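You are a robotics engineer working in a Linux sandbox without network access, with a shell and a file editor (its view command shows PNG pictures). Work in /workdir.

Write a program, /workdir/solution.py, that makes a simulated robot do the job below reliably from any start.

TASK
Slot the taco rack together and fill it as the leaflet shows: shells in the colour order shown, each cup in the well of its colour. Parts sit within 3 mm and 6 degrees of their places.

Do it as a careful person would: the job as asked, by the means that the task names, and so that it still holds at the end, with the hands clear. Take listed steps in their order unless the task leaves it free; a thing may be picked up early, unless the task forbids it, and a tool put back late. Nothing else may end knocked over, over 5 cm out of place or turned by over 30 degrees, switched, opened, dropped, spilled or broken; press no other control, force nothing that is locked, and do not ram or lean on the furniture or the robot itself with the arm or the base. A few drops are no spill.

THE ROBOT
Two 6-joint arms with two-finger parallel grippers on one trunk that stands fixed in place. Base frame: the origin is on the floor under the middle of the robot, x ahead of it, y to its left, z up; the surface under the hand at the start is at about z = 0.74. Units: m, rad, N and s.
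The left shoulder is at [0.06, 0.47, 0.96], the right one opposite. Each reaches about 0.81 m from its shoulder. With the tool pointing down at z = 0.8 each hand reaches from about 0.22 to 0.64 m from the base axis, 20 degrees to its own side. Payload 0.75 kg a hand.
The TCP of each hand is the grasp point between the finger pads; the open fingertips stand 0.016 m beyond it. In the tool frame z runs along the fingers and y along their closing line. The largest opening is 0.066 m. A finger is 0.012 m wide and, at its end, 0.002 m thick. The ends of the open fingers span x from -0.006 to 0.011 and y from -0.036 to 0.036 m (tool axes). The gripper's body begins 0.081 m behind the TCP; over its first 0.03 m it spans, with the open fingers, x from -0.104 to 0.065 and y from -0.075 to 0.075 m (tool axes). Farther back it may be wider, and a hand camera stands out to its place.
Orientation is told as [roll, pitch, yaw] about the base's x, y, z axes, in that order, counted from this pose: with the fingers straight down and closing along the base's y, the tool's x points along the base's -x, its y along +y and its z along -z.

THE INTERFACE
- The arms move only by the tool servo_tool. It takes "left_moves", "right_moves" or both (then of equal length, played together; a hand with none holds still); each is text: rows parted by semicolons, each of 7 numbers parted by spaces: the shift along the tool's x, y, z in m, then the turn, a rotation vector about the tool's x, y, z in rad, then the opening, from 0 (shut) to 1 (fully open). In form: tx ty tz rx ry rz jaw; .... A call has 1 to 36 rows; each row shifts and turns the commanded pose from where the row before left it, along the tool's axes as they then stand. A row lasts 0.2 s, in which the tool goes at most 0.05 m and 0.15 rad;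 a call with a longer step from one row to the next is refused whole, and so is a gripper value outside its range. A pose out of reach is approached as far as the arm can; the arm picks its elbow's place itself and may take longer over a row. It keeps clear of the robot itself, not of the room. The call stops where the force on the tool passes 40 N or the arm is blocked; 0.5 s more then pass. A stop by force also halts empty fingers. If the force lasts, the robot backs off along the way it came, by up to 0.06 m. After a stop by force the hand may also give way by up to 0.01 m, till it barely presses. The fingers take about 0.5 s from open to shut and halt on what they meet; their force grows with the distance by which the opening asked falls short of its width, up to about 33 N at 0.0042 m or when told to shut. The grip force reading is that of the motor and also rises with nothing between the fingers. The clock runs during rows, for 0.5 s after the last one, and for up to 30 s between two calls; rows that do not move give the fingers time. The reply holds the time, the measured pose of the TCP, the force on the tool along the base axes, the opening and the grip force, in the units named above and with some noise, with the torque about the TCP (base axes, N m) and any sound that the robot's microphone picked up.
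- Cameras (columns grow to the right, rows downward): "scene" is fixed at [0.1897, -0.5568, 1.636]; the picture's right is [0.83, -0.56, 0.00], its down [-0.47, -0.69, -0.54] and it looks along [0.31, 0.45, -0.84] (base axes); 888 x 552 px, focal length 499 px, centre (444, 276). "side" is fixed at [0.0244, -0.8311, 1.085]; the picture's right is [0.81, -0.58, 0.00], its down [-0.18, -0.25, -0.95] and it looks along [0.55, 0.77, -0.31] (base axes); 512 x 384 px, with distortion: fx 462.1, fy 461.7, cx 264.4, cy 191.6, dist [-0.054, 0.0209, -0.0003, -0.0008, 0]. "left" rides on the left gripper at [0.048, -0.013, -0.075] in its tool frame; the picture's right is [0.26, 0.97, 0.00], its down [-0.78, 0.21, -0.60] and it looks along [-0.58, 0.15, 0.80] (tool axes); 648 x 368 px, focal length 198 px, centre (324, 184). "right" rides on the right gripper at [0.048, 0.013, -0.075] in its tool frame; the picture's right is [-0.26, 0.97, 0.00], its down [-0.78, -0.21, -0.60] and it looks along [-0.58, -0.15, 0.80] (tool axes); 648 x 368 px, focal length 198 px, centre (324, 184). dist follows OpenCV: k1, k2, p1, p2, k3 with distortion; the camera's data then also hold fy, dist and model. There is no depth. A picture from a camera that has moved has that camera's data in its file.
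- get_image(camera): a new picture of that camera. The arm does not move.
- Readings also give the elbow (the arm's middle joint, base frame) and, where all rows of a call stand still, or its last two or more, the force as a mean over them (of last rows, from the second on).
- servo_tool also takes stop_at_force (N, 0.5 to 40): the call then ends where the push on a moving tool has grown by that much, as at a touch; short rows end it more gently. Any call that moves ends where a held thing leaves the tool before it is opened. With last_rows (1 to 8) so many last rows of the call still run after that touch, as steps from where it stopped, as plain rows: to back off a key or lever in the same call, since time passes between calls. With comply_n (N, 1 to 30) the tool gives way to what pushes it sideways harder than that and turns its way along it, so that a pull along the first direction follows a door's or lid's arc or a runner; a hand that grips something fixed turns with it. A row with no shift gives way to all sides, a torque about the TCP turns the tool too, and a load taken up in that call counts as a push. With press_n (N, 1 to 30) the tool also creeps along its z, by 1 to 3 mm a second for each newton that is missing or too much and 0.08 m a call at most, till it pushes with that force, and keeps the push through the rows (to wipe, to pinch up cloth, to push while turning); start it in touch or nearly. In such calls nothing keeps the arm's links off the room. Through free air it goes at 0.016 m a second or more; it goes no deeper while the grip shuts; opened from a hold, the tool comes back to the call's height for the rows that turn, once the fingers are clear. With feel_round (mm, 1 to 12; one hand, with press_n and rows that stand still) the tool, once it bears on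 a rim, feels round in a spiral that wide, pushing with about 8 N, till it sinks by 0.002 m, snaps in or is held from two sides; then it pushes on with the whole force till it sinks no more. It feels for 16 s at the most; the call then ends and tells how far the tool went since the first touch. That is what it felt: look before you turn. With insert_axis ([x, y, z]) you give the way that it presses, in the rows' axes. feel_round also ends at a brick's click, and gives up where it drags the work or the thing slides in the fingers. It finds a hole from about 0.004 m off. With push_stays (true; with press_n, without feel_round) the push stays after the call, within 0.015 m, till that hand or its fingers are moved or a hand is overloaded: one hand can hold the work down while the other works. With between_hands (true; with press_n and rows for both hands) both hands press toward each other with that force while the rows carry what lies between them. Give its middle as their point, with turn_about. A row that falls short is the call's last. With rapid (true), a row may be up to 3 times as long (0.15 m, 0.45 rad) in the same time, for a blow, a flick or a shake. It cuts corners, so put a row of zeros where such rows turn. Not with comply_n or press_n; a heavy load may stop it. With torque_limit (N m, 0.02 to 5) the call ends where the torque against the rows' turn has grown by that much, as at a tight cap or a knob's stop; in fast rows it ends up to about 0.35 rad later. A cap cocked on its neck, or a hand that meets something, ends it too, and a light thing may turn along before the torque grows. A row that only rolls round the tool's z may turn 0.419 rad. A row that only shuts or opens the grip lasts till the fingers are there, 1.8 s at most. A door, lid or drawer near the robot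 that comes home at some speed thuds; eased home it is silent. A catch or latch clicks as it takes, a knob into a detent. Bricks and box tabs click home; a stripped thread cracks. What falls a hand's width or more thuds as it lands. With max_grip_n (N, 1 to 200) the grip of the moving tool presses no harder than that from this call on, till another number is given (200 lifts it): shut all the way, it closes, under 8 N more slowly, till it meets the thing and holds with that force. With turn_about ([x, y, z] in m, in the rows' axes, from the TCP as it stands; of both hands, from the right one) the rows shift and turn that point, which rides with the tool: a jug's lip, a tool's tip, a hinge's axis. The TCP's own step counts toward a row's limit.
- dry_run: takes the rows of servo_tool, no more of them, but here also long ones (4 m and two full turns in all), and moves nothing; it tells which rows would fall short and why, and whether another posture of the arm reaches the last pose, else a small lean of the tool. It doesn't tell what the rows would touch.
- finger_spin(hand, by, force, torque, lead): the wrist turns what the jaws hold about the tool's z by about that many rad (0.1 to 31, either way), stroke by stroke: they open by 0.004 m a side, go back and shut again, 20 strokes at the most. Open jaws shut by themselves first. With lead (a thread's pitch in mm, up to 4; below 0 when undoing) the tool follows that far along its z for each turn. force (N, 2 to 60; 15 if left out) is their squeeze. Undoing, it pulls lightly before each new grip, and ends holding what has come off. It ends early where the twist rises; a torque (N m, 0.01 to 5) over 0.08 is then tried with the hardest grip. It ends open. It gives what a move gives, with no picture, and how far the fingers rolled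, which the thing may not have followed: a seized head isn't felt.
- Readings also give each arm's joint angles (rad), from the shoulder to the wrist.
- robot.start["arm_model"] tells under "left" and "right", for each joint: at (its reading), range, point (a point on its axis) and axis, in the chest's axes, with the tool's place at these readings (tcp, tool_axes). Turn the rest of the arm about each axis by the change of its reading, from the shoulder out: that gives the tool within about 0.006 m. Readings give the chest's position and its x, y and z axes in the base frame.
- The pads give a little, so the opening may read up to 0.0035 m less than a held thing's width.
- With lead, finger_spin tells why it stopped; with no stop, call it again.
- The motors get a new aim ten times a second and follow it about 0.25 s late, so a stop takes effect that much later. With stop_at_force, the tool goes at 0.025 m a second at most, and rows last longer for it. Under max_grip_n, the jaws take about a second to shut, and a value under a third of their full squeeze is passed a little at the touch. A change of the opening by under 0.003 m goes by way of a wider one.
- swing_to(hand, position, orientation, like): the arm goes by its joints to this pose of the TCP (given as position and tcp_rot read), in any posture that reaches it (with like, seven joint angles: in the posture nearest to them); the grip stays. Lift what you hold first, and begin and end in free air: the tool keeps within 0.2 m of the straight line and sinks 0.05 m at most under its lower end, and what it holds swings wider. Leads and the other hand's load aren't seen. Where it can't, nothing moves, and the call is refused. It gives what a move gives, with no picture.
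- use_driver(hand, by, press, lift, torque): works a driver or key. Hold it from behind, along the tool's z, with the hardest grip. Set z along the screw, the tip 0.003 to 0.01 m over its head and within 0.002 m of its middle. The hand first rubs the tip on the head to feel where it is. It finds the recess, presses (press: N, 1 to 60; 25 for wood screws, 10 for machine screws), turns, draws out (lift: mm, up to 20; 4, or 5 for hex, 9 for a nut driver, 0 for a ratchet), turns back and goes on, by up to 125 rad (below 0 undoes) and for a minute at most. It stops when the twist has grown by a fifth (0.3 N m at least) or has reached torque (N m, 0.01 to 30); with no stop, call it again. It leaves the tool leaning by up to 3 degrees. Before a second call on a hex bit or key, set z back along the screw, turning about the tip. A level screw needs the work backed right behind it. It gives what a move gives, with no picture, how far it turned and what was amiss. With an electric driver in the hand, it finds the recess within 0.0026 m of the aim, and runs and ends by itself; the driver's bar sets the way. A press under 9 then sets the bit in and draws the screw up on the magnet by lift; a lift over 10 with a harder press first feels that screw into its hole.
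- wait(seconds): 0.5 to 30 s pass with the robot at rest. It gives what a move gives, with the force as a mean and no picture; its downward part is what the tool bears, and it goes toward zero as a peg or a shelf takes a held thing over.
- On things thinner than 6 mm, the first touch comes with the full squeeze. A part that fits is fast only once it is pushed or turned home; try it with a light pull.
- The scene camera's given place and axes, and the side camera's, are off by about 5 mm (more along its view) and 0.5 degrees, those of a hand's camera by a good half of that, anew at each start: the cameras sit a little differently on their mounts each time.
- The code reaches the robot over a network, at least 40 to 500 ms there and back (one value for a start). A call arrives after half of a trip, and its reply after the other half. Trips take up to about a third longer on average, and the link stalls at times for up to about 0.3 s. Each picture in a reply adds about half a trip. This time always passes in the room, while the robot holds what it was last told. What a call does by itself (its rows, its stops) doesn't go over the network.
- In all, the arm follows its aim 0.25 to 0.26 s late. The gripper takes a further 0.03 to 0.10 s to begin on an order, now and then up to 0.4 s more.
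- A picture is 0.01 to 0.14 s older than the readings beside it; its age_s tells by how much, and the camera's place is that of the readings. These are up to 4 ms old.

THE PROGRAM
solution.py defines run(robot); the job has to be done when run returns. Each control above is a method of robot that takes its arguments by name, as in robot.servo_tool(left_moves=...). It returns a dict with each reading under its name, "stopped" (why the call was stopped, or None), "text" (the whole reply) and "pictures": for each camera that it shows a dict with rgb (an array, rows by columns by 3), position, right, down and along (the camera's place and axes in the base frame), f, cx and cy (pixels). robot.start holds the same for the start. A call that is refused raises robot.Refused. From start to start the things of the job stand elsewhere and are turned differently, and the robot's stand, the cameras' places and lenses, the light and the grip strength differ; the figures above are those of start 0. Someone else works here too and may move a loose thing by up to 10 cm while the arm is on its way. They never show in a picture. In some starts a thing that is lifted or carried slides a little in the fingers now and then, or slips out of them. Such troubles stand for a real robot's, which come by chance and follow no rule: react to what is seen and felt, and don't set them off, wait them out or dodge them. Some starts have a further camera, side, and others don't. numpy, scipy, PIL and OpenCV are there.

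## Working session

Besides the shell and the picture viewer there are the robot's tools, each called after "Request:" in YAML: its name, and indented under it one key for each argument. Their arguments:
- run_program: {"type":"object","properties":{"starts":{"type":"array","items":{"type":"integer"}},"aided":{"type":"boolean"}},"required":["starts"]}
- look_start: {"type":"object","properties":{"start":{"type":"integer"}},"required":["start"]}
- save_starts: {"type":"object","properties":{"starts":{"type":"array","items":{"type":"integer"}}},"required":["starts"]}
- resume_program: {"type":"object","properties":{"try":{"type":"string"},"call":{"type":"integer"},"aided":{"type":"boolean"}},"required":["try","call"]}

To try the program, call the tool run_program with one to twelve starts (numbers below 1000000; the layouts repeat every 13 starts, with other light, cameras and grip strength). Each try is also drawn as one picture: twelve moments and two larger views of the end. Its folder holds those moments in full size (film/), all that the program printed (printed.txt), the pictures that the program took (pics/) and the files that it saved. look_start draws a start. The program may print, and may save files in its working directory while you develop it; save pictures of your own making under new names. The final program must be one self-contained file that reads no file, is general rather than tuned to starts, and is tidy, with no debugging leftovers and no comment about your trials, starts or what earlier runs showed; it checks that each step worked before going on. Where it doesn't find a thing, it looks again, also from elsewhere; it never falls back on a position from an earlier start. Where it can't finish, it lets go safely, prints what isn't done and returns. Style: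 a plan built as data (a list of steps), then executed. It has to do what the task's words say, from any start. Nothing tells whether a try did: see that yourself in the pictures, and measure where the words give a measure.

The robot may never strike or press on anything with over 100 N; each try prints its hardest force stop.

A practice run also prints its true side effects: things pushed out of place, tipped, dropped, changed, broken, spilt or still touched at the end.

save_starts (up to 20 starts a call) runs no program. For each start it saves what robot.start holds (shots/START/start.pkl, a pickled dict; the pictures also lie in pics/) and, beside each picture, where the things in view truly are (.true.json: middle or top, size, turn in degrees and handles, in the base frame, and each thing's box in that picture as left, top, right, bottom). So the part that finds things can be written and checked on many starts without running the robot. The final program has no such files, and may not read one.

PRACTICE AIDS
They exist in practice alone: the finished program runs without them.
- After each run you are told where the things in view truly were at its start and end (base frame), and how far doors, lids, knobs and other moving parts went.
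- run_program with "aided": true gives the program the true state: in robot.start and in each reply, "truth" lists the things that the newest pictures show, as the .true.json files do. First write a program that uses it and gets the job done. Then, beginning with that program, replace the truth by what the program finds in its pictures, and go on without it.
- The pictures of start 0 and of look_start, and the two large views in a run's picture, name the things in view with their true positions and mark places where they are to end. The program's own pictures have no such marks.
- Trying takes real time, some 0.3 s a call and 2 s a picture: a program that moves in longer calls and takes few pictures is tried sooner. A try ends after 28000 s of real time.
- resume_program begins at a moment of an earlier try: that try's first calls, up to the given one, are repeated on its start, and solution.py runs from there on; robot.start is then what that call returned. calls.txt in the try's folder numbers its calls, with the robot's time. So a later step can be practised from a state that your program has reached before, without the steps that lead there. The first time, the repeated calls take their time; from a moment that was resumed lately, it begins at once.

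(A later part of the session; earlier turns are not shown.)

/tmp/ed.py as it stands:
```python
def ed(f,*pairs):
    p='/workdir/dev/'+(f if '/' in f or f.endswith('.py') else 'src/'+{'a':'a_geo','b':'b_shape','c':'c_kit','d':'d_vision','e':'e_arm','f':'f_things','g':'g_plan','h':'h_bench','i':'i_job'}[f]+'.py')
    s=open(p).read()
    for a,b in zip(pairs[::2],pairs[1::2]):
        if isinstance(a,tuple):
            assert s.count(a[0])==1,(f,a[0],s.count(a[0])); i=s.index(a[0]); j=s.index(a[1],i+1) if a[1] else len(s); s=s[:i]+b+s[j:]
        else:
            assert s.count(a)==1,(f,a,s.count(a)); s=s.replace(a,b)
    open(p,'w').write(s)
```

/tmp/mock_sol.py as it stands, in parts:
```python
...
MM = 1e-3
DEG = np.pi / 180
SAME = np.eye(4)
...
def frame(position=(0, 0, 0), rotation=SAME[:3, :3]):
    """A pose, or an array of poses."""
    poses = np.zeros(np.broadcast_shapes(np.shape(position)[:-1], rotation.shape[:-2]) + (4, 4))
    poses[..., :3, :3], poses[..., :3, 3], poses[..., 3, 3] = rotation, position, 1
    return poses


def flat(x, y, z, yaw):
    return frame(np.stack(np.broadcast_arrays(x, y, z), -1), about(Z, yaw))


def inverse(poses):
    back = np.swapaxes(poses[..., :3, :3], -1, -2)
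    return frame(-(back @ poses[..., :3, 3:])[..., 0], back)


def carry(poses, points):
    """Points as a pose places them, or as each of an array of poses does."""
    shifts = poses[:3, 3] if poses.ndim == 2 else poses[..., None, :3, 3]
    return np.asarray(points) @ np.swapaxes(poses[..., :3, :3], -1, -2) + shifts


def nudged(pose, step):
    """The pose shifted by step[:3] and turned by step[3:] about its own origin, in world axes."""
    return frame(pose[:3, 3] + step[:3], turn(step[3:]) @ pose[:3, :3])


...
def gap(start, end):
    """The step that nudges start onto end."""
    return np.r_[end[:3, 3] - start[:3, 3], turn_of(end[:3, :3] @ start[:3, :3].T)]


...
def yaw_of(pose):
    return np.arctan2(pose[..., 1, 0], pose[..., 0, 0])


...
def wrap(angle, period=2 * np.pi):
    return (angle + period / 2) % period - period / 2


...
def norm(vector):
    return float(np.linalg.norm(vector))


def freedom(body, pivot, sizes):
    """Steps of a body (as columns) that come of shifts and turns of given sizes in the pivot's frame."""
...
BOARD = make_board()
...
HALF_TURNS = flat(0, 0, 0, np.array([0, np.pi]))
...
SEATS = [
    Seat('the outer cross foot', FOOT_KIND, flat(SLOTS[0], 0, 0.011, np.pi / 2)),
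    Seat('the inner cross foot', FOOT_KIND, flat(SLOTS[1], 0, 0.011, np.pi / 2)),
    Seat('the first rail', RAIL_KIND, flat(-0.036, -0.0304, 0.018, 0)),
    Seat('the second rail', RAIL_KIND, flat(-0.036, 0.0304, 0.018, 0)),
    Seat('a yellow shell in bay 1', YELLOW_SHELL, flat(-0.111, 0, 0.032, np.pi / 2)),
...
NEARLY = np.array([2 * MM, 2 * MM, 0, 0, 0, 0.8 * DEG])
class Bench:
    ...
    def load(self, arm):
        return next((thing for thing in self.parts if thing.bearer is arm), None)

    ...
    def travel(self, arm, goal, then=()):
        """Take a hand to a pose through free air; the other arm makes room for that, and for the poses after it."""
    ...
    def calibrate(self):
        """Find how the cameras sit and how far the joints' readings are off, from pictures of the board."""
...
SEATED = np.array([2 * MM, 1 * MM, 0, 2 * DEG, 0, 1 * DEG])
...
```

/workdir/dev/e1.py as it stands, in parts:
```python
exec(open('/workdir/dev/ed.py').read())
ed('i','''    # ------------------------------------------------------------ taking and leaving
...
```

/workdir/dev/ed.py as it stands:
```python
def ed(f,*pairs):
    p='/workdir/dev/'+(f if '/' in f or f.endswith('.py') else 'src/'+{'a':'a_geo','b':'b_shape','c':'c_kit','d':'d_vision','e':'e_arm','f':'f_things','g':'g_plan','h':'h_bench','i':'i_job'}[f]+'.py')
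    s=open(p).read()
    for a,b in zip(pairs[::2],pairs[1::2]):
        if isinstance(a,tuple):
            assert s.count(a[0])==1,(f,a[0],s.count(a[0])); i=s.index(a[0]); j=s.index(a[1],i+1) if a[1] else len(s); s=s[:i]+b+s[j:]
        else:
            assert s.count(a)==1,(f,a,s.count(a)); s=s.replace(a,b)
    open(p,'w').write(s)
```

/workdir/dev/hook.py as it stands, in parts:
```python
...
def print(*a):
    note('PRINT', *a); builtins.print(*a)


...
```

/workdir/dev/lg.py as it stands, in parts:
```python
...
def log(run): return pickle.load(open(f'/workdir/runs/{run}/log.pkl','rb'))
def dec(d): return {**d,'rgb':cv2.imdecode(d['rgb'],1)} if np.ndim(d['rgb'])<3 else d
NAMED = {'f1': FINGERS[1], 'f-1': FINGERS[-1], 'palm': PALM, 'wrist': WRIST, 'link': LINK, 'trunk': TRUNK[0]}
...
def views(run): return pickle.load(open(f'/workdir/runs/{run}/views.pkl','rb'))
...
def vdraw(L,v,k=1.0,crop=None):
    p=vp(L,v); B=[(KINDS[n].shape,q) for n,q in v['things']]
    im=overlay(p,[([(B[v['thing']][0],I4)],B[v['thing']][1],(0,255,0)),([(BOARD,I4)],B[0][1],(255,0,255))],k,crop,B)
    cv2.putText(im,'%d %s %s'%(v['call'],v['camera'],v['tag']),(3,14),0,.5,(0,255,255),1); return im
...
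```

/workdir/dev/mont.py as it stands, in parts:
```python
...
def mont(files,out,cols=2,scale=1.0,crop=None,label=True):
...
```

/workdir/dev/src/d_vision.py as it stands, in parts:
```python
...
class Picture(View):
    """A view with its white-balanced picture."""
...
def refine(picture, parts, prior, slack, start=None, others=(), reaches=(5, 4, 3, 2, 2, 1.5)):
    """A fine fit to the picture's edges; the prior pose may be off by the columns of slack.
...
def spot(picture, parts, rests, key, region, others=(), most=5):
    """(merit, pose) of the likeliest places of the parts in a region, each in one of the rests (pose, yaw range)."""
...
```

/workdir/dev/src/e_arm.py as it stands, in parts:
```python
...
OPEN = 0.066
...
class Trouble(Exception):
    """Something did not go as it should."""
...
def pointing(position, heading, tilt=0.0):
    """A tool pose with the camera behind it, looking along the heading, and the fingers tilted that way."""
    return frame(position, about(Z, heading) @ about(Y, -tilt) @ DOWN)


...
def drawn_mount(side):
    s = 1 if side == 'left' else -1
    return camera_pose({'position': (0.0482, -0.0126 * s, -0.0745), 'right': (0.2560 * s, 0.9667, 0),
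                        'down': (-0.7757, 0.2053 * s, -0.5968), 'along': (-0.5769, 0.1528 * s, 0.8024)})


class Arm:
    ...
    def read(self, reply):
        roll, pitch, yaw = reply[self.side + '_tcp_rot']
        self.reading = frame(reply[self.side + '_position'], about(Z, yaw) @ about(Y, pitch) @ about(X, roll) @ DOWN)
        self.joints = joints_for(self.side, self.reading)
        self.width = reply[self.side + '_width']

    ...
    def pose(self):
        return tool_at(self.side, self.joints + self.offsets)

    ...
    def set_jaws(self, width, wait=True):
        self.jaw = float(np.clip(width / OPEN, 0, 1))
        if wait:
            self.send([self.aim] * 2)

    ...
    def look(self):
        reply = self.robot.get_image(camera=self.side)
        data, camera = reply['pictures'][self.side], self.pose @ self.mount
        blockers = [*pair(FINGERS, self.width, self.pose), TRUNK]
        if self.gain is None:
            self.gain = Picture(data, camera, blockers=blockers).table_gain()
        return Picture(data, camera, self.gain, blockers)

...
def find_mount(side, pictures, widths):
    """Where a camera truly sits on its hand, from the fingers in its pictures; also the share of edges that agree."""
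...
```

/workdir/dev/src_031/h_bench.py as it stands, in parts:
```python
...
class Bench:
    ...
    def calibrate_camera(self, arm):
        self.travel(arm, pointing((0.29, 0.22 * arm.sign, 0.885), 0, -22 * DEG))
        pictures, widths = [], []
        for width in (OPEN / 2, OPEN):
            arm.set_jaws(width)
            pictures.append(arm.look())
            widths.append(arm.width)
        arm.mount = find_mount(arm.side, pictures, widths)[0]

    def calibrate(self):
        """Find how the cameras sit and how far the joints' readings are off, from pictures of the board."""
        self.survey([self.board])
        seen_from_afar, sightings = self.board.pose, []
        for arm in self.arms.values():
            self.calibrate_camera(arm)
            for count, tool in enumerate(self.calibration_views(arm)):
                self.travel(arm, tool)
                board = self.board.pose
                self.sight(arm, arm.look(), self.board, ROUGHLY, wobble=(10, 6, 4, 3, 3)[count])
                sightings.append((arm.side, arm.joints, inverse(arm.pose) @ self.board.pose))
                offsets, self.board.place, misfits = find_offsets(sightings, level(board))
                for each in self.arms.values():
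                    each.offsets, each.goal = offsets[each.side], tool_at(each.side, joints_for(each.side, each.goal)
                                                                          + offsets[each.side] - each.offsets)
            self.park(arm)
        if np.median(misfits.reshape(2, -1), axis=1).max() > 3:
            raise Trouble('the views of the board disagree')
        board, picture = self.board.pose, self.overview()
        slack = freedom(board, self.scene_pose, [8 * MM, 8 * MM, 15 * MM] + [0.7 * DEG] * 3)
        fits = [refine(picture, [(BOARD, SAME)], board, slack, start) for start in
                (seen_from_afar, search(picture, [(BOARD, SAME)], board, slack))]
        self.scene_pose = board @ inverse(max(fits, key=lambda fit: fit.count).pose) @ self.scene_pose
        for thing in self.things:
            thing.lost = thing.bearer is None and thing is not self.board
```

```bash
cd /workdir/dev; export OMP_NUM_THREADS=1 OPENBLAS_NUM_THREADS=1; cat > /tmp/e.py <<'EOF'
exec(open('/workdir/dev/ed.py').read())
ed('h', ('''        self.travel(arm, pointing((0.29, 0.22''', '''    def calibrate(self)'''), '''        for spot in ((0.29, 0.22), (0.32, 0.38), (0.30, 0.06)):
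            self.travel(arm, pointing((spot[0], spot[1] * arm.sign, 0.885), 0, -22 * DEG))
            pictures, widths = [], []
            for width in (OPEN / 2, OPEN):
                arm.set_jaws(width)
                pictures.append(arm.look())
                widths.append(arm.width)
            mount, support = find_mount(arm.side, pictures, widths)
            if support > 0.75:
                arm.mount = mount
                return
        raise Trouble(f'the {arm.side} camera does not show its fingers well')

''')
EOF
python /tmp/e.py; cd ..; show(){ sed -n "/STEP set in a $2/,/STEP set in [^a]*$3/p" runs/032_start$1/notes.txt; }; sed -n '/STEP set in a yellow shell in bay 1/,/STEP set in a yellow shell in bay 3/p' runs/032_start156/notes.txt | cut -c1-200 | sed -n '/SET_IN/,$p'; sed -n '/STEP look the rack/,$p' runs/032_start156/notes.txt | cut -c1-200;  echo; sed -n '/STEP set in a purple shell in bay 2/,/no arm/p' runs/032_start155/notes.txt | cut -c1-200 | sed -n '/SET_IN/,$p'
```

```text
[252 547s] SET_IN
[255 559s] watch True range 0.31 [-10.4  22.3  18.4]
[257 559s]   meas yellow shell 2 sup 0.90 d [ 1.2 -0.5 -0.6][-0.7  0.4  0.4] seat [ 0.9 -0.4 51.2][-1.1  1.3 -0.1] T[-1 -3  1] y0 t2 B T[ 4 -1  1] y0 t0
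[259 566s]   settle r 2 [ 0.1 -0.2  0.2][-0.   0.1 -0. ] bias [0.  1.1 2.1][ 0.1 -0.3 -0. ]
[261 566s]   meas yellow shell 2 sup 0.91 d [ 1.  -0.5 -0.4][-0.8  0.2  0.3] seat [ 1.5 -1.4 37.5][-0.9  1.7 -0.3] T[ 0 -2  1] y0 t2 B T[ 2 -1  1] y0 t0
[262 570s]   settle r 1 [0.1 0.3 1.1][ 0.1 -0.  -0. ] bias [0.  1.1 2.1][ 0.1 -0.3 -0. ]
[264 570s]   meas yellow shell 2 sup 0.91 d [-0.5 -0.5 -0.2][-0.9  0.   0.2] seat [-0.4  0.2 38.9][-0.8  1.7  0.1] T[ 0 -2  1] y0 t2 B T[ 2 -1  1] y0 t0
[264 570s] lower
[267 574s]   meas yellow shell 2 sup 0.87 d [-0.1 -0.6 -0.2][-0.9 -0.   0.2] seat [-1.1 -0.4  9.2][-0.6  1.7  0.5] T[-1 -2  0] y1 t2 B T[ 2 -2  1] y0 t0
[270 578s]   meas yellow shell 2 sup 0.91 d [1.1 0.1 2.3][ 0.1 -0.8 -0.4] seat [ 1.7  1.2 -0.4][ 0.   0.6 -0.5] T[-1 -2  0] y-1 t1 B T[ 2 -2  1] y0 t0
[270 578s] lowered True
[272 578s]   meas yellow shell 2 sup 0.86 d [ 0.  -0.2 -0. ][-0.2  0.   0. ] seat [ 1.8  0.9 -0.7][-0.1  0.7 -0.4] T[-1 -2  0] y-1 t1 B T[ 2 -2  2] y-0 t0
[272 578s]   meas yellow shell 2 sup 0.82 d [-0.1  0.3 -0. ][-0.1 -0.   0. ] seat [ 1.7  1.1 -0. ][-0.1  0.  -0.4] T[-1 -2  0] y-0 t1 B T[ 2 -2  2] y-0 t0
[272 578s] SITS a yellow shell in bay 1 False
[275 584s]   meas yellow shell 2 sup 0.89 d [-0.6 -0.3 -3.4][-0.7  0.7 -0.1] seat [-0.3  0.8 40. ][-0.9  0.9 -0.8] T[ 0 -3  0] y-1 t2 B T[ 3 -2  0] y0 t0
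[277 590s]   settle r 2 [-0.3  0.3  0.4][ 0.2 -0.2 -0.1] bias [0.1 1.8 2.5][ 0.2 -0.4  0.1]
[279 590s]   meas yellow shell 2 sup 0.85 d [ 0.2 -0.4  0.5][-0.6 -0.4  0.3] seat [-1.  -1.2 38.2][-0.5  0.2  0.3] T[ 0 -2  1] y-0 t2 B T[ 2 -1  1] y0 t0
[279 590s] lower
[282 594s]   meas yellow shell 2 sup 0.92 d [-0.1 -0.5 -0.4][-0.8 -0.3  0.3] seat [-2.1 -0.7  9.4][-1.2  0.1  0.3] T[-1 -2  1] y0 t2 B T[ 2 -1  0] y0 t0
[285 598s]   meas yellow shell 2 sup 0.94 d [0.3 0.7 3.6][ 0.3 -0.2  0.5] seat [-0.5 -1.7 -1.3][-0.4 -0.3  0.8] T[-1 -2 -1] y-0 t0 B T[ 1 -3  1] y-0 t0
[285 598s] lowered True
[287 598s]   meas yellow shell 2 sup 0.92 d [-0.3  0.3  0.2][ 0.3  0.1 -0. ] seat [-0.9 -1.7 -1.2][-0.  -0.1  0.9] T[-1 -2 -1] y-0 t0 B T[ 1 -3  1] y-0 t0
[287 598s]   meas yellow shell 2 sup 0.93 d [-0.2  0.8 -0. ][-0.7  0.  -0.5] seat [-1.2 -0.9 -0. ][-0.7 -0.   0.4] T[-1 -1  0] y-1 t0 B T[ 1 -3  1] y-0 t0
[287 598s] SITS a yellow shell in bay 1 True
[287 598s] let go
[293 608s]   meas yellow shell 2 sup 0.93 d [ 0.3 -0.3 -0.6][ 0.7 -0.3  0.3] seat [-0.8 -1.1 -0.6][ 0.  -0.3  0.6] T[ 0 -4 -1] y-0 t0 B T[ 3 -1  0] y0 t0
[293 608s]   meas yellow shell 2 sup 0.91 d [-0.3  0.6 -0. ][-0.2  0.  -0.2] seat [-1.1 -0.6 -0. ][-0.2 -0.   0.4] T[ 0 -3 -1] y-1 t0 B T[ 3 -1  0] y0 t0
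[293 608s] SITS a yellow shell in bay 1 True
[293 608s] STEP set in a yellow shell in bay 3
[677 1286s] STEP look the rack over
[681 1311s] watch True range 0.22 [-16.8  -1.6  13.5]
[683 1319s] watch True range 0.22 [  7.8 -15.   13.6]
[685 1319s]   meas yellow shell 2 sup 0.56 d [-0.6  0.5  0.3][ 0.8 -0.3  0.6] seat [-1.7 -0.1  0.2][ 0.5 -0.3  1. ] T[ 0 -2 -2] y0 t0 B T[-1 -1 -1] y0 t0
[685 1319s]   meas yellow shell 2 sup 0.53 d [-0.1  0.3  0. ][0.5 0.  0.3] seat [-1.7  0.2  0. ][0.5 0.  1.3] T[ 0 -2 -2] y0 t0 B T[-1 -1 -1] y0 t0
[685 1319s] SITS a yellow shell in bay 1 True
[685 1319s]   meas yellow shell 2 sup 0.79 d [-1.  -0.8 -1.3][0.6 0.6 0.1] seat [ 0.6 -0.5 -1.3][ 0.9  0.6 -0.1] T[-1 -1 -3] y-0 t0 B T[-1 -1 -1] y0 t0
[685 1319s]   meas yellow shell 2 sup 0.69 d [-0.8  0.  -0. ][2.2 0.  0.4] seat [-0.2 -0.5 -0. ][2.2 0.  0.2] T[-2 -1 -2] y0 t0 B T[-1 -1 -1] y0 t0
[685 1319s] SITS a yellow shell in bay 3 True
[685 1319s]   meas purple shell 2 sup 0.77 d [ 0.1 -0.2  2. ][-3.9 -0.7 -2.2] seat [-1.4 -0.1  2. ][-4.  -0.6 -2.8] T[0 1 0] y-4 t0 B T[-1 -1 -1] y0 t0
[685 1319s]   meas purple shell 2 sup 0.76 d [-0.4 -0.2  0. ][-1.8  0.  -1. ] seat [-1.8 -0.2  0. ][-1.8  0.  -3.8] T[ 0  0 -2] y-5 t0 B T[-1 -1 -1] y0 t0
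[685 1319s] SITS a purple shell in bay 2 True
[685 1319s]   meas purple shell 2 sup 0.85 d [-0.6 -0.2 -1.1][1.1 0.3 0.2] seat [-2.   1.1 -1.1][1.  0.3 0.4] T[-2  0 -3] y-0 t0 B T[-1 -1 -1] y0 t0
[685 1319s]   meas purple shell 2 sup 0.74 d [-0.4 -0.3 -0. ][ 1.9 -0.  -0.5] seat [-2.4  0.8 -0. ][ 1.9  0.  -0. ] T[-2 -1 -2] y-1 t0 B T[-1 -1 -1] y0 t0
[685 1319s] SITS a purple shell in bay 4 True
[685 1319s]   meas red cup 2 sup 0.00 d [0. 0. 0.][0. 0. 0.] seat [ 1.1 -0.8  0. ][-0.1 -0.   0.3] T[ 0  1 -3] y0 t0 B T[-1 -1 -1] y0 t0
[685 1319s] SITS the red cup False
[685 1319s]   meas green cup 2 sup 0.89 d [-1.6  3.6 -0.2][ 0.7 -0.1 -0.1] seat [ 1.2  0.3 -0.3][-0.5 -0.1  0. ] T[ 2  1 -3] y0 t0 B T[-1 -1 -1] y0 t0
[685 1319s]   meas green cup 2 sup 0.95 d [-0.2  0.3 -0. ][-0.  0. -0.] seat [ 1.   0.6 -0. ][-0.  0.  0.] T[ 2  1 -3] y0 t0 B T[-1 -1 -1] y0 t0
[685 1319s] SITS the green cup True
[689 1346s] watch True range 0.25 [ 0.4 20.3 14.6]
[691 1354s] watch True range 0.21 [-14.2  -8.9  12.8]
[693 1354s]   meas red cup 2 sup 0.77 d [-0.1  0.4  0.3][ 0.4 -0.3  0. ] seat [ 0.9 -0.4  0.3][ 0.3 -0.3  0.3] T[-3  1 -2] y0 t0 B T[ 2 -3  0] y1 t0
[693 1354s]   meas red cup 2 sup 0.90 d [0. 0. 0.][-0.7  0.  -0. ] seat [ 1.  -0.4  0. ][-0.7 -0.   0.3] T[-2  1 -2] y0 t0 B T[ 2 -3  0] y1 t0
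[693 1354s] SITS the red cup True
[693 1354s] STEP take the hands away
[695 1371s] PRINT The taco rack is built and filled.
[696 1371s] PRINT END -1,-1,0 -1,0,0 -1,0,0 -2,0,0 -3,-3,1! 0,1,1 0,1,1 -2,-1,1 -1,1,2 0,0,2
[696 1371s] wall 2165 cpu 240 MB 495

[371 899s] SET_IN
[375 919s] watch True range 0.31 [24.7 -0.3 18.5]
[377 919s]   meas purple shell 2 sup 0.96 d [-0.2  0.  -0.5][ 0.   1.2 -0.4] seat [-1.3  1.3 50.2][ 0.2  0.8 -0.4] T[-2  6  0] y0 t1 B T[6 2 2] y1 t0
[382 934s]   settle r 5 [-0.7 -0.  -1. ][ 0.1  0.1 -0.1] bias [-0.1  1.   4.6][ 0.3 -0.4 -0.2]
[384 934s]   meas purple shell 2 sup 0.89 d [0.8 0.5 0.8][ 0.4 -0.1 -0.2] seat [ 1.4  1.1 39. ][0.7 0.3 0. ] T[-1  6  0] y-0 t0 B T[6 3 1] y1 t0
[386 941s]   settle r 2 [ 0.  -0.6  0.4][0.  0.1 0. ] bias [-0.1  1.   5. ][ 0.3 -0.3  0. ]
[388 941s]   meas purple shell 2 sup 0.91 d [-0.8  0.3  0.6][ 0.2 -0.3  0. ] seat [-1.  -0.1 39. ][0.7 0.1 0.2] T[-2  7  0] y0 t1 B T[6 3 0] y1 t0
[388 941s] lower
[391 946s]   meas purple shell 2 sup 0.92 d [ 0.3  0.4 -0.1][ 0.1  0.1 -0. ] seat [ 0.1  1.  10.7][ 0.8  0.2 -0.2] T[-1  7  0] y1 t1 B T[7 3 0] y1 t0
[394 951s]   meas purple shell 2 sup 0.98 d [ 1.7 -1.2  3.8][-0.9 -1.1 -0.2] seat [ 0.5  1.7 -1.7][-0.2 -1.2 -0.1] T[-1  6 -1] y-0 t0 B T[5 2 1] y1 t0
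[394 951s] lowered True
[396 951s]   meas purple shell 2 sup 0.94 d [-0.2  0.1  0.2][-0.1 -0.   0. ] seat [ 0.5  1.8 -1.5][-0.2 -1.2 -0. ] T[-1  6 -1] y-0 t0 B T[5 2 1] y1 t0
[396 951s]   meas purple shell 2 sup 0.96 d [ 0.   0.1 -0. ][-0.1 -0.   0. ] seat [ 0.5  1.9 -0. ][-0.1 -0.   0. ] T[0 6 0] y-0 t0 B T[5 2 1] y1 t0
[396 951s] SITS a purple shell in bay 2 False
[399 959s]   meas purple shell 2 sup 0.98 d [ 1.8  0.3 -3.3][-0.6 -0.3  0.2] seat [ 5.4 -0.1 42.6][-0.  -0.4  0.5] T[1 7 2] y0 t1 B T[7 4 0] y1 t0
[400 964s]   settle r 1 [-0.  -0.4  0.7][0.1 0.1 0.2] bias [-0.1  1.   5. ][ 0.3 -0.3  0. ]
[402 964s]   meas purple shell 2 sup 0.94 d [ 0.7 -0.3 -0.3][-0.9 -1.1 -0.1] seat [-0.2 -0.8 37.9][-0.2 -1.4 -0.1] T[1 7 2] y1 t0 B T[6 3 0] y1 t0
[402 964s] lower
[405 969s]   meas purple shell 2 sup 0.95 d [ 1.3 -0.3  1. ][-0.9 -0.8 -0.1] seat [ 0.4 -1.5 11.6][-0.1 -2.2  0.2] T[3 6 2] y-0 t0 B T[7 3 0] y1 t0
[408 973s]   meas purple shell 2 sup 0.88 d [-0.2 -0.4  2.8][-1.1 -1.   0.2] seat [-0.9 -0.7  0.5][-0.2 -3.3  0.4] T[1 7 0] y0 t0 B T[6 3 0] y1 t0
[408 973s] lowered True
[410 973s]   meas purple shell 2 sup 0.96 d [-0.2 -0.2 -0.1][-0.1  0.2 -0.1] seat [-1.5 -0.6 -0. ][-0.2 -3.1  0.3] T[1 7 0] y0 t0 B T[6 2 0] y1 t0
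[410 973s]   meas purple shell 2 sup 0.87 d [-0.4  0.2  0. ][-0.  -0.  -0.1] seat [-1.9 -0.4  0. ][-0.  -0.   0.2] T[2 7 0] y-0 t0 B T[6 2 0] y1 t0
[410 973s] SITS a purple shell in bay 2 True
[410 973s] let go
[416 985s]   meas purple shell 2 sup 0.88 d [-0.5 -0.4 -0.3][ 0.   0.4 -0.1] seat [-2.4 -0.8 -0.3][0.  0.4 0.1] T[ 1  8 -2] y-0 t0 B T[ 7  3 -1] y1 t0
[416 985s]   meas purple shell 2 sup 0.85 d [ 0. -0. -0.][ 0. -0.  0.] seat [-2.4 -0.8 -0. ][ 0.  -0.   0.1] T[ 0  8 -1] y-0 t0 B T[ 7  3 -1] y1 t0
[416 985s] SITS a purple shell in bay 2 False
[416 985s] PRINT set in a purple shell in bay 2: the purple shell does not sit well
[418 991s] RECOVERED
[422 1011s] watch True range 0.21 [18.5 -0.3 10.6]
[424 1019s] watch True range 0.22 [-16.9   0.7  13.9]
[426 1019s]   meas purple shell 2 sup 1.00 d [-1.3 -0.4 -0.2][ 0.1  0.8 -0.3] seat [-3.7 -1.2 -0.2][ 0.1  0.8 -0.2] T[ 0  7 -1] y-0 t0 B T[8 3 0] y1 t0
[426 1019s]   meas purple shell 2 sup 0.98 d [ 0.4 -0.  -0. ][ 0.1 -0.   0. ] seat [-3.3 -1.3 -0. ][ 0.1 -0.  -0.2] T[ 0  7 -1] y-0 t0 B T[8 3 0] y1 t0
[426 1019s] SITS a purple shell in bay 2 False
[426 1019s] PRINT set in a purple shell in bay 2: no arm can get at the purple shell
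```

```bash
cd /workdir/dev; export OMP_NUM_THREADS=1 OPENBLAS_NUM_THREADS=1; cat > /tmp/t.py <<'EOF'
exec(open('/workdir/dev/lg.py').read())
L=log('032_start155'); V=views('032_start155')
mont([vdraw(L,[v for v in V if v['call']==c][-1],1.3) for c in (409,410,415,416,425,426)],'/workdir/dev/v/a.png',2)
print([t for t in L[410][2]['truth'] if 'shell' in t['name'] or 'board' in t['name']][:3])
EOF
python /tmp/t.py; grep "pick purple" ../runs/032_start155/notes.txt
```

```text
[{'name': 'taco board', 'centre': [0.392, -0.13, 0.749], 'size': [0.34, 0.146, 0.018], 'yaw': 172.0, 'tilt': 0, 'foot_top_z': [0.74, 0.758]}, {'name': 'taco shell', 'centre': [0.401, -0.13, 0.803], 'size': [0.036, 0.136, 0.061], 'yaw': -7.0, 'tilt': 0, 'foot_top_z': [0.772, 0.833]}, {'name': 'taco shell', 'centre': [0.655, -0.338, 0.771], 'size': [0.036, 0.136, 0.061], 'yaw': 48.0, 'tilt': 0, 'foot_top_z': [0.74, 0.801]}]
[361 876s] pick purple shell right cost 0.10 grip 0 [ 49.6 -34.2]
```

View /workdir/dev/v/a.png

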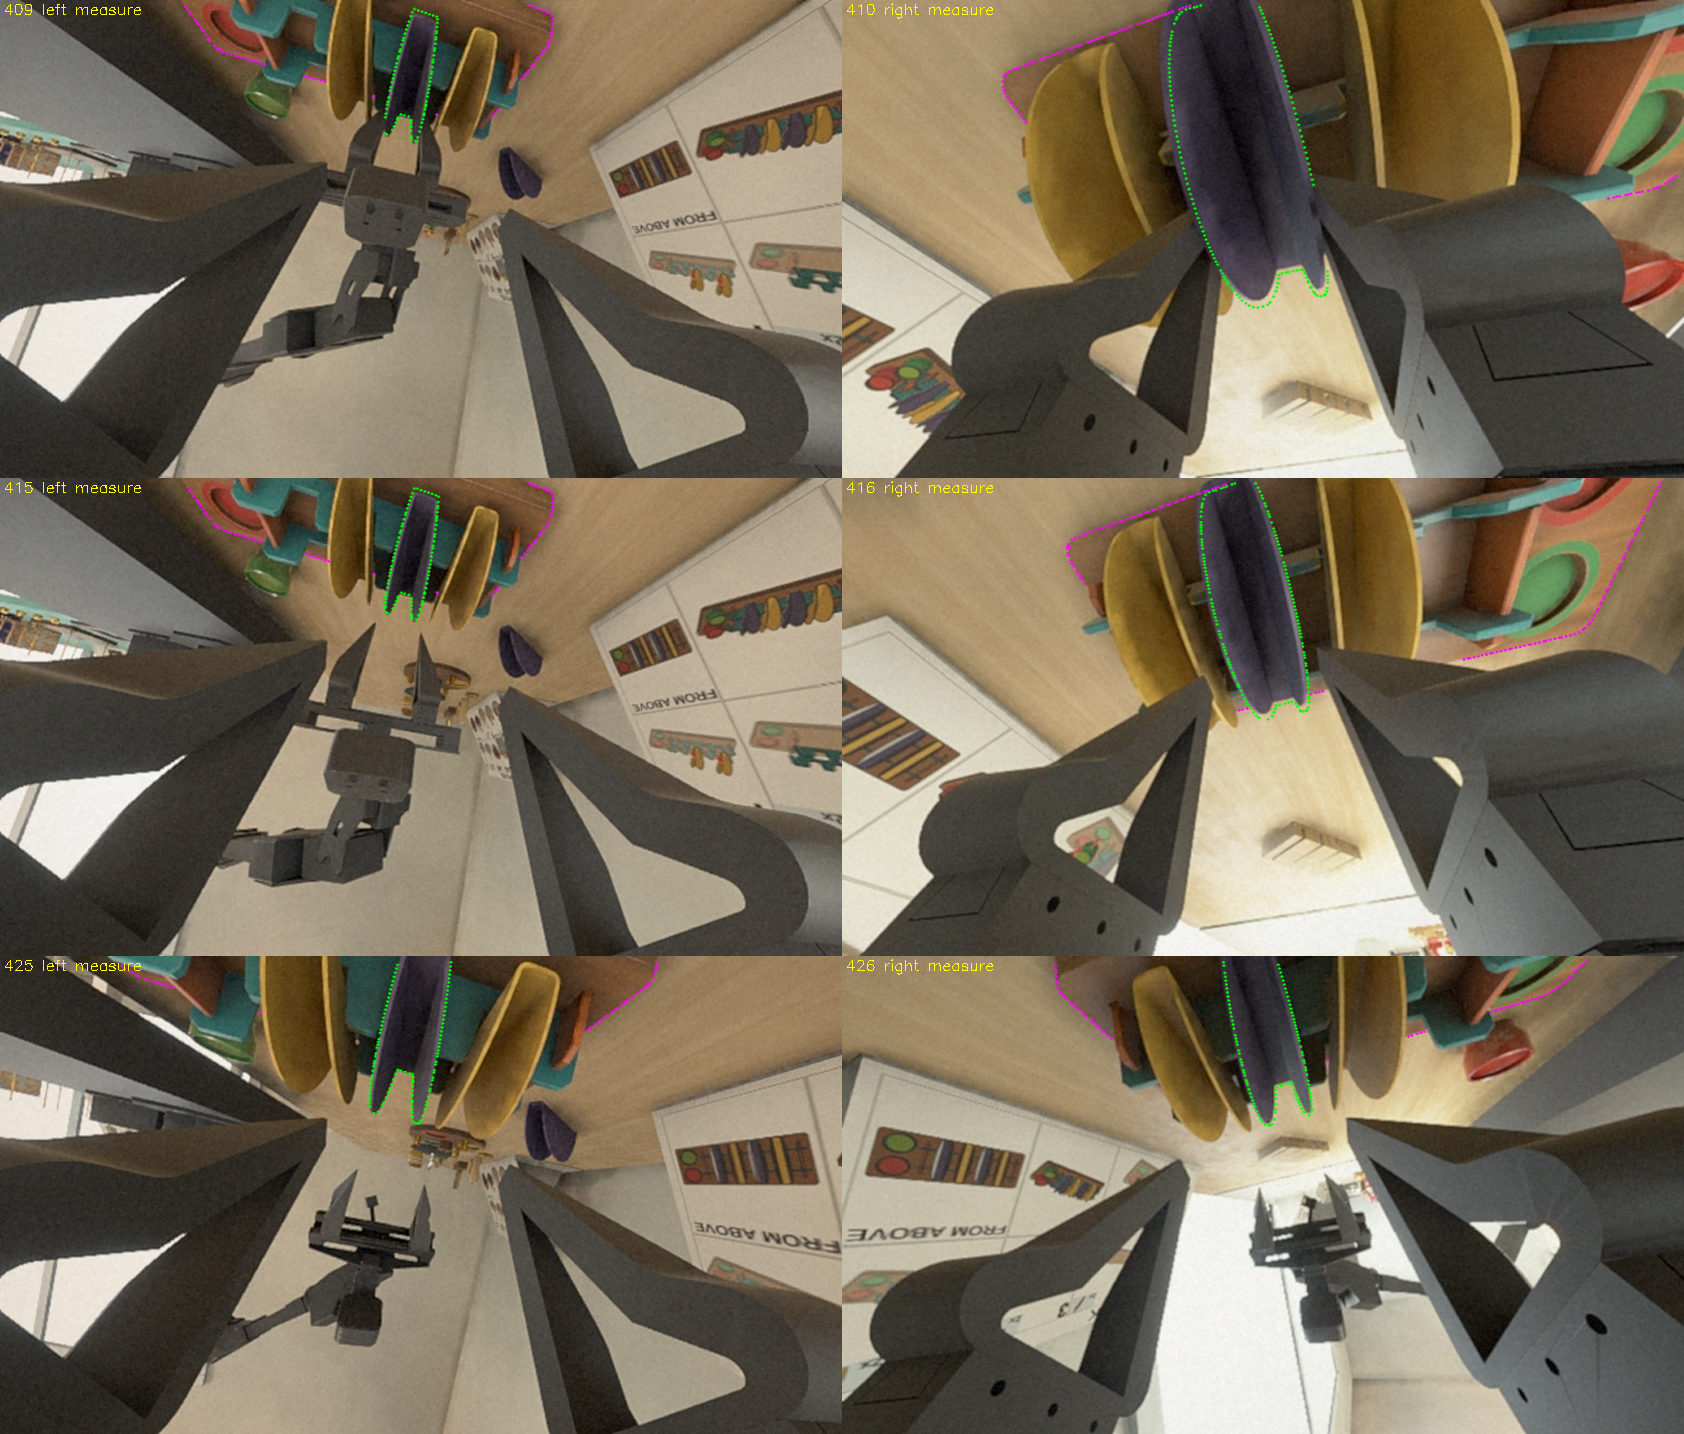

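```bash
cd /workdir/dev; export OMP_NUM_THREADS=1 OPENBLAS_NUM_THREADS=1; cat > sc.py <<'EOF'
"""seated-shell measurement cases"""
exec(open('/workdir/dev/lg.py').read())
import re,os
BAD={'025_start131','025_start133','025_start136','025_start138','032_start144','032_start146','032_start151'}
def tp_(t): return flat(*t['centre'][:2],t['foot_top_z'][0],t['yaw']*DEG)
def scases():
    p='/workdir/dev/scases.pkl'; C=pickle.load(open(p,'rb')) if os.path.exists(p) else {}; n0=len(C)
    for f in sorted(glob.glob('/workdir/runs/*/notes.txt')):
        run=f.split('/')[-2]
        if run in C or int(run[:3])<25 or 25<int(run[:3])<31 or run in BAD: continue
        lines=open(f).read().split('\n'); L=log(run); V=views(run); out=[]; step=''
        for i,l in enumerate(lines):
            if ' STEP ' in l: step=l
            m=re.match(r'\[(\d+) \d+s\] SITS (a \w+ shell in bay \d) (\w+)',l)
            if not m: continue
            c=int(m[1]); seat=next(s for s in SEATS if s.name==m[2])
            vs=[v for v in V if c-1<=v['call']<=c and v['tag']=='measure' and v['things'][v['thing']][0]==seat.kind.name and norm((v['things'][0][1]@seat.place)[:2,3]-v['things'][v['thing']][1][:2,3])<.02]
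            if not vs: continue
            vs=list({v['call']:v for v in vs}.values()); T=[t for v in vs for t in L[v['call']][2].get('truth') or []]
            B=vs[-1]['things'][0][1]; S=vs[-1]['things'][vs[-1]['thing']][1]
            tb=[t for t in T if t['name']=='taco board']; ts=[t for t in T if t['name']=='taco shell' and norm(t['centre'][:2]-S[:2,3])<.025]
            if not tb or not ts or ts[0]['tilt']>2: continue
            TB=tp_(tb[0]); TB=TB@HALF_TURNS[1] if abs(wrap(yaw_of(TB)-yaw_of(B)))>2 else TB
            ys=[wrap(t['yaw']*DEG-yaw_of(TB),np.pi) for t in {str(t['centre']):t for t in T}.values() if t['name'] in('notched rail','cross foot') and norm(t['centre'][:2]-B[:2,3])<.2]
            TB=TB@flat(0,0,0,np.clip(np.sum(ys)/(len(ys)+2),-.4*DEG,.4*DEG))
            true=(carry(inverse(TB),ts[0]['centre'])-seat.place[:3,3])[:2]*1e3; est=(carry(inverse(B)@S,seat.kind.middle)-seat.place[:3,3])[:2]*1e3
            prev=' '.join(lines[max(0,i-6):i]); when='review' if 'look the rack' in step else 'after' if 'let go' in prev else 'close' if 'watch' in prev else 'held'
            out.append(dict(run=run,call=c,seat=seat.name,when=when,ok=m[3]=='True',true=true,est=est,views=vs,data=[L[v['call']][2]['pictures'][v['camera']] for v in vs]))
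        C[run]=out
    if len(C)>n0: pickle.dump(C,open(p,'wb'))
    return [c for cs in C.values() for c in cs]
def cp(c): return [Picture(dec(d),v['pose'],v['gain'],[(NAMED[k],p) for k,p in v['blockers']]) for d,v in zip(c['data'],c['views'])]
def rms(a): return np.sqrt((np.array(a)**2).mean(0))
EOF
cat > /tmp/t.py <<'EOF'
exec(open('/workdir/dev/sc.py').read())
C=scases()
for w in('held','after','close','review'):
    cs=[c for c in C if c['when']==w]; e=np.array([c['est']-c['true'] for c in cs])
    print(w,len(cs),'err rms',rms(e),'mean',e.mean(0),'max',abs(e).max(0),'true rms',rms([c['true'] for c in cs]),'est rms',rms([c['est'] for c in cs]))
for c in C:
    if c['when']=='after':
        v=c['views'][0]; seat=next(s for s in SEATS if s.name==c['seat']); cam=carry(inverse(v['things'][0][1]),v['pose'][:3,3])-seat.place[:3,3]
        print(c['run'],c['call'],c['seat'][-1],'true',c['true'].round(1),'est',c['est'].round(1),'err',(c['est']-c['true']).round(1),'watcher',(cam*100).round())
EOF
python /tmp/t.py
```

```text
held 114 err rms [1.15 1.39] mean [-0.04 -0.32] max [6.66 4.14] true rms [0.98 2.8 ] est rms [1.29 2.49]
after 64 err rms [0.79 1.14] mean [-0.13 -0.16] max [2.21 3.42] true rms [0.82 1.49] est rms [0.84 1.11]
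close 9 err rms [0.51 1.82] mean [ 0.04 -1.41] max [1.07 2.42] true rms [1.07 4.41] est rms [1.13 2.78]
review 58 err rms [1.09 1.08] mean [ 0.25 -0.35] max [2.82 2.14] true rms [1.04 1.28] est rms [1.08 1.79]
025_start130 437 1 true [ 0.  -2.4] est [-0.7 -0.7] err [-0.8  1.7] watcher [ 20. -17.  16.]
025_start130 494 3 true [-0.5 -2.1] est [-1.1 -0.5] err [-0.5  1.6] watcher [ 16. -14.  14.]
025_start130 548 2 true [ 1.  -0.4] est [-0.2 -0.1] err [-1.2  0.3] watcher [ 16. -14.  14.]
025_start130 609 4 true [-0.2  2.8] est [-2.4  1.8] err [-2.2 -0.9] watcher [  3. -18.  12.]
025_start132 328 1 true [-0.4  0.1] est [ 0.2 -0.3] err [ 0.6 -0.4] watcher [ 15. -17.  14.]
025_start132 389 3 true [0.2 0.2] est [ 1.1 -0.3] err [ 0.9 -0.4] watcher [-23. -14.  16.]
025_start134 355 1 true [-1.1  0.9] est [-0.9  0.9] err [0.2 0. ] watcher [20. 18. 16.]
025_start134 391 3 true [-0.1  1.1] est [-0.6  1.4] err [-0.5  0.3] watcher [14. 18. 14.]
025_start134 440 2 true [-1.1  1.2] est [-0.8  0.4] err [ 0.3 -0.8] watcher [19. 18. 14.]
025_start134 499 4 true [-0.1  1.3] est [0.2 1.6] err [0.3 0.2] watcher [12. 19. 14.]
025_start137 255 1 true [0.2 2.9] est [0.3 1. ] err [ 0.1 -1.9] watcher [10. 25. 16.]
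025_start137 314 3 true [-0.6  1.3] est [0.3 2.6] err [0.9 1.3] watcher [-2. 22. 14.]
025_start137 361 2 true [ 0.4 -0.3] est [ 0.4 -0.1] err [0.1 0.2] watcher [-24.  -6.  20.]
025_start137 413 4 true [-0.7 -0.8] est [-0.3 -0.3] err [0.4 0.5] watcher [-21.  -0.  25.]
025_start139 316 1 true [0.4 1.2] est [-0.2  0.7] err [-0.6 -0.5] watcher [ 14. -17.  14.]
025_start139 413 3 true [1.1 0.9] est [-0.6 -0.2] err [-1.7 -1. ] watcher [-7. 17. 12.]
025_start139 487 2 true [0.8 1.7] est [ 0.6 -0.5] err [-0.2 -2.3] watcher [ 13. -18.  14.]
025_start139 541 4 true [0.1 0.2] est [-0.8 -0.1] err [-0.8 -0.3] watcher [ 20. -18.  16.]
025_start140 362 1 true [-0.1  0.6] est [ 0.7 -0.1] err [ 0.8 -0.8] watcher [18.  4. 12.]
025_start140 404 3 true [-0.2  0.7] est [0.7 1.7] err [0.8 1. ] watcher [-22. -15.  16.]
025_start140 439 2 true [-1.2  0.7] est [-1.7 -0. ] err [-0.5 -0.8] watcher [ 15. -16.  14.]
025_start140 488 4 true [-0.5 -1.1] est [-0.6 -2.1] err [-0. -1.] watcher [ -9. -25.  16.]
031_start145 347 1 true [1.  0.1] est [0.4 0.4] err [-0.5  0.3] watcher [  7. -17.  12.]
031_start145 386 3 true [ 1.  -1.2] est [ 1.  -0.7] err [0.  0.4] watcher [ -2. -18.  13.]
031_start145 457 2 true [-1.   1.9] est [-0.2 -1.5] err [ 0.8 -3.4] watcher [ -1. -22.  14.]
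031_start145 628 4 true [1.  0.7] est [ 1. -1.] err [ 0.  -1.7] watcher [ -4. -27.  16.]
031_start154 436 1 true [-0.4  1.4] est [ 0.1 -0.4] err [ 0.5 -1.7] watcher [13. 23. 16.]
031_start154 490 3 true [-0.1  1.2] est [0.2 0.5] err [ 0.4 -0.7] watcher [22. 10. 20.]
031_start154 536 2 true [0.8 1.2] est [0.3 1.6] err [-0.5  0.4] watcher [11. 22. 20.]
031_start154 577 4 true [-0.7  0.3] est [-0.7  0.2] err [ 0.1 -0.1] watcher [23. 13. 16.]
032_start143 343 1 true [ 0.5 -1.2] est [1.4 0.5] err [0.9 1.7] watcher [-20.  -9.  14.]
032_start143 410 3 true [-1.2 -0.1] est [-0.2 -1. ] err [ 0.9 -0.8] watcher [-15. -23.  16.]
032_start143 465 2 true [-0.5 -2.7] est [-0.7 -2.1] err [-0.3  0.6] watcher [-21.  -8.  14.]
032_start143 548 4 true [-1.7  1.5] est [-0.7 -0.4] err [ 1.  -1.9] watcher [-15. -22.  15.]
032_start147 476 1 true [0.9 0.5] est [-1.2  1.3] err [-2.1  0.8] watcher [21.  6. 13.]
032_start147 533 3 true [ 0.2 -0.1] est [-0.4  0.1] err [-0.6  0.2] watcher [19. 18. 16.]
032_start147 582 2 true [0.8 1.6] est [0.7 1.7] err [-0.1  0.1] watcher [21. 17. 16.]
032_start147 634 4 true [0.1 1. ] est [0.2 1.6] err [0.1 0.6] watcher [15. 16. 14.]
032_start148 273 1 true [0.  1.7] est [-0.3  1.9] err [-0.3  0.2] watcher [-17.  14.  14.]
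032_start148 386 3 true [-0.1  1.3] est [-0.2  0.7] err [-0.1 -0.6] watcher [-27.  14.  14.]
032_start148 419 2 true [0.3 0.1] est [-0.8  0.5] err [-1.1  0.4] watcher [-22.  14.  14.]
032_start148 486 4 true [0.7 0.5] est [0.1 0.9] err [-0.6  0.4] watcher [-20. -18.  16.]
032_start149 375 1 true [0.5 1. ] est [0.  0.8] err [-0.5 -0.2] watcher [22. -1. 14.]
032_start149 434 3 true [-1.1 -2.8] est [0.3 0.3] err [1.4 3. ] watcher [  1. -22.  14.]
032_start149 532 2 true [-1.2 -1.4] est [-1.  -1.6] err [ 0.1 -0.3] watcher [  6. -22.  14.]
032_start150 276 1 true [-1.8 -0.2] est [-1.4  0.6] err [0.4 0.8] watcher [14. 19. 20.]
032_start150 462 3 true [0.6 0.3] est [1.4 0.3] err [ 0.8 -0. ] watcher [14. 23. 16.]
032_start150 515 2 true [0.8 0.4] est [-0.2  1.8] err [-1.   1.4] watcher [15. 22. 16.]
032_start150 568 4 true [-0.7 -0.1] est [ 0.4 -0.2] err [ 1.1 -0.1] watcher [25.  9. 16.]
032_start152 337 1 true [ 1.4 -0.5] est [-0.5  0.9] err [-1.9  1.4] watcher [22.  3. 14.]
032_start152 372 3 true [ 1.2 -0.7] est [ 0.7 -1.2] err [-0.5 -0.5] watcher [22. 15. 16.]
032_start152 409 2 true [0.1 1.6] est [-0.4  0.8] err [-0.5 -0.8] watcher [27. 15. 16.]
032_start152 458 4 true [-1.  1.] est [-1.   0.2] err [ 0.  -0.7] watcher [17. 15. 16.]
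032_start153 488 1 true [-0.   0.9] est [-0.1 -0.2] err [-0.1 -1.1] watcher [29.  2. 16.]
032_start153 524 3 true [0.4 2.3] est [-0.2  1.2] err [-0.6 -1. ] watcher [15. 16. 14.]
032_start153 558 2 true [-0.5  1.6] est [-0.8  1. ] err [-0.3 -0.6] watcher [20. 16. 14.]
032_start153 615 4 true [-0.1 -1.4] est [-0.2 -1.1] err [-0.1  0.3] watcher [15. 16. 14.]
032_start155 301 1 true [-1.   0.1] est [-2.5 -0.1] err [-1.5 -0.1] watcher [22. -3. 14.]
032_start155 361 3 true [ 2.1 -1.2] est [ 1.8 -0.8] err [-0.3  0.4] watcher [ -1. -18.  13.]
032_start155 416 2 true [-1.3  5.7] est [-0.8  2.4] err [ 0.5 -3.3] watcher [ -0. -24.  20.]
032_start156 293 1 true [ 0.  -2.4] est [ 0.4 -1.1] err [0.4 1.3] watcher [-22. -10.  20.]
032_start156 360 3 true [0.7 1.4] est [-0.1  1.6] err [-0.7  0.2] watcher [-14. -23.  16.]
032_start156 453 2 true [0.  1.5] est [0.2 1.5] err [ 0.2 -0. ] watcher [-25. -10.  16.]
032_start156 525 4 true [-1.5 -0.1] est [-1.3 -1.4] err [ 0.2 -1.2] watcher [ -7. -26.  16.]
```

```bash
cd /workdir/dev; export OMP_NUM_THREADS=1 OPENBLAS_NUM_THREADS=1; cat > /tmp/t.py <<'EOF'
exec(open('/workdir/dev/sc.py').read())
C=[c for c in scases() if c['when']=='after' or c['when']=='held' and c['ok']]
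def lever(a,b):
    T=np.eye(6); T[:3,3:]=np.cross(np.eye(3),b[:3,3]-a[:3,3]).T; return T
def root(S):
    w,v=np.linalg.eigh(S); return v*np.sqrt(np.maximum(w,0))
def est(c,mode):
    v=c['views'][-1]; B=v['things'][0][1]; k=KINDS[v['things'][v['thing']][0]]; S=v['things'][v['thing']][1]; seat=next(s for s in SEATS if s.name==c['seat'])
    bodies=[(KINDS[n].shape,q) for n,q in v['things']]; oth=[b for i,b in enumerate(bodies) if i!=v['thing']]
    out=[]
    for p,vv in zip(cp(c),c['views']):
        tool=p.pose@inverse(drawn_mount(vv['camera']))
        sl=np.c_[freedom(B,B,NEARLY),freedom(B,tool,[.7*MM]*3+[.25*DEG]*3)*1.5]
        fb=refine(p,[(BOARD,SAME)],B,sl,None,bodies[1:],(2,2,1.5,1.5))
        S1=fb.pose@inverse(B)@S
        P=freedom(S1,S1,SEATED*(2,2,1,1,1,1))
        f=refine(p,[(k.shape,SAME)],S1,P,None,oth,(4,3,2,2,1.5,1.5))
        e=(carry(inverse(fb.pose)@f.pose,k.middle)-seat.place[:3,3])[:2]*1e3
        J=(lever(S1,S1@frame(k.middle))[:3].T@B[:3,:2]).T*1e3
        A=lever(fb.pose,S1)@fb.spread@lever(fb.pose,S1).T
        # relative covariance
        P0=P@P.T; I=np.linalg.pinv(f.spread,1e-9,hermitian=True)
        g=refine(p,[(k.shape,SAME)],S1,np.c_[P,root(A)],f.pose,oth,(1.5,1.5)); K=P0@np.linalg.inv(P0+A+1e-14*np.eye(6))
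        Pn=P0-K@(P0+A-g.spread)@K.T
        e2=(carry(inverse(fb.pose)@nudged(S1,K@gap(S1,g.pose)),k.middle)-seat.place[:3,3])[:2]*1e3
        out.append((e,e2,np.sqrt(np.diag(J@Pn@J.T)),f.support,fb.support,fb.count))
    return out
R=[(c,est(c,0)) for c in C if len(c['views'])==2]
pickle.dump([(c['run'],c['call'],c['when'],c['true'],c['est'],r) for c,r in R],open('/tmp/R.pkl','wb'))
print('old',rms([c['est']-c['true'] for c,r in R]))
for i in(0,1):
    for j in(0,1):
        e=np.array([r[i][j]-c['true'] for c,r in R]); s=np.array([r[i][2] for c,r in R]); print('pic',i,'kalman',j,rms(e),'sig',np.median(s,0))
    for ax in(0,1):
        o=np.argsort(s[:,ax]); print('  ax',ax,[('%.2f:%.2f'%(s[q,ax].mean(),rms(e[q,ax]))) for q in np.array_split(o,6)])
w=np.array([[1/r[i][2]**2 for i in(0,1)] for c,r in R]); e=np.array([[r[i][1]-c['true'] for i in(0,1)] for c,r in R]); print('weighted',rms((w*e).sum(1)/w.sum(1)),'mean',rms(e.mean(1)))
EOF
python /tmp/t.py
```

```text
old [0.78 1.23]
pic 0 kalman 0 [1.11 1.26] sig [0.88 0.9 ]
pic 0 kalman 1 [0.94 1.26] sig [0.88 0.9 ]
  ax 0 ['0.65:0.65', '0.74:0.68', '0.84:1.00', '0.97:0.75', '1.17:0.83', '1.53:1.50']
  ax 1 ['0.56:0.71', '0.68:0.78', '0.82:1.03', '0.98:1.34', '1.14:1.14', '1.36:2.08']
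pic 1 kalman 0 [0.72 1.07] sig [0.46 0.64]
pic 1 kalman 1 [0.74 1.06] sig [0.46 0.64]
  ax 0 ['0.36:0.58', '0.41:0.49', '0.45:0.64', '0.49:0.78', '0.54:0.84', '0.67:1.00']
  ax 1 ['0.49:0.68', '0.55:0.82', '0.61:0.92', '0.67:1.06', '0.75:1.36', '1.11:1.36']
weighted [0.7  0.92] mean [0.77 1.03]
```

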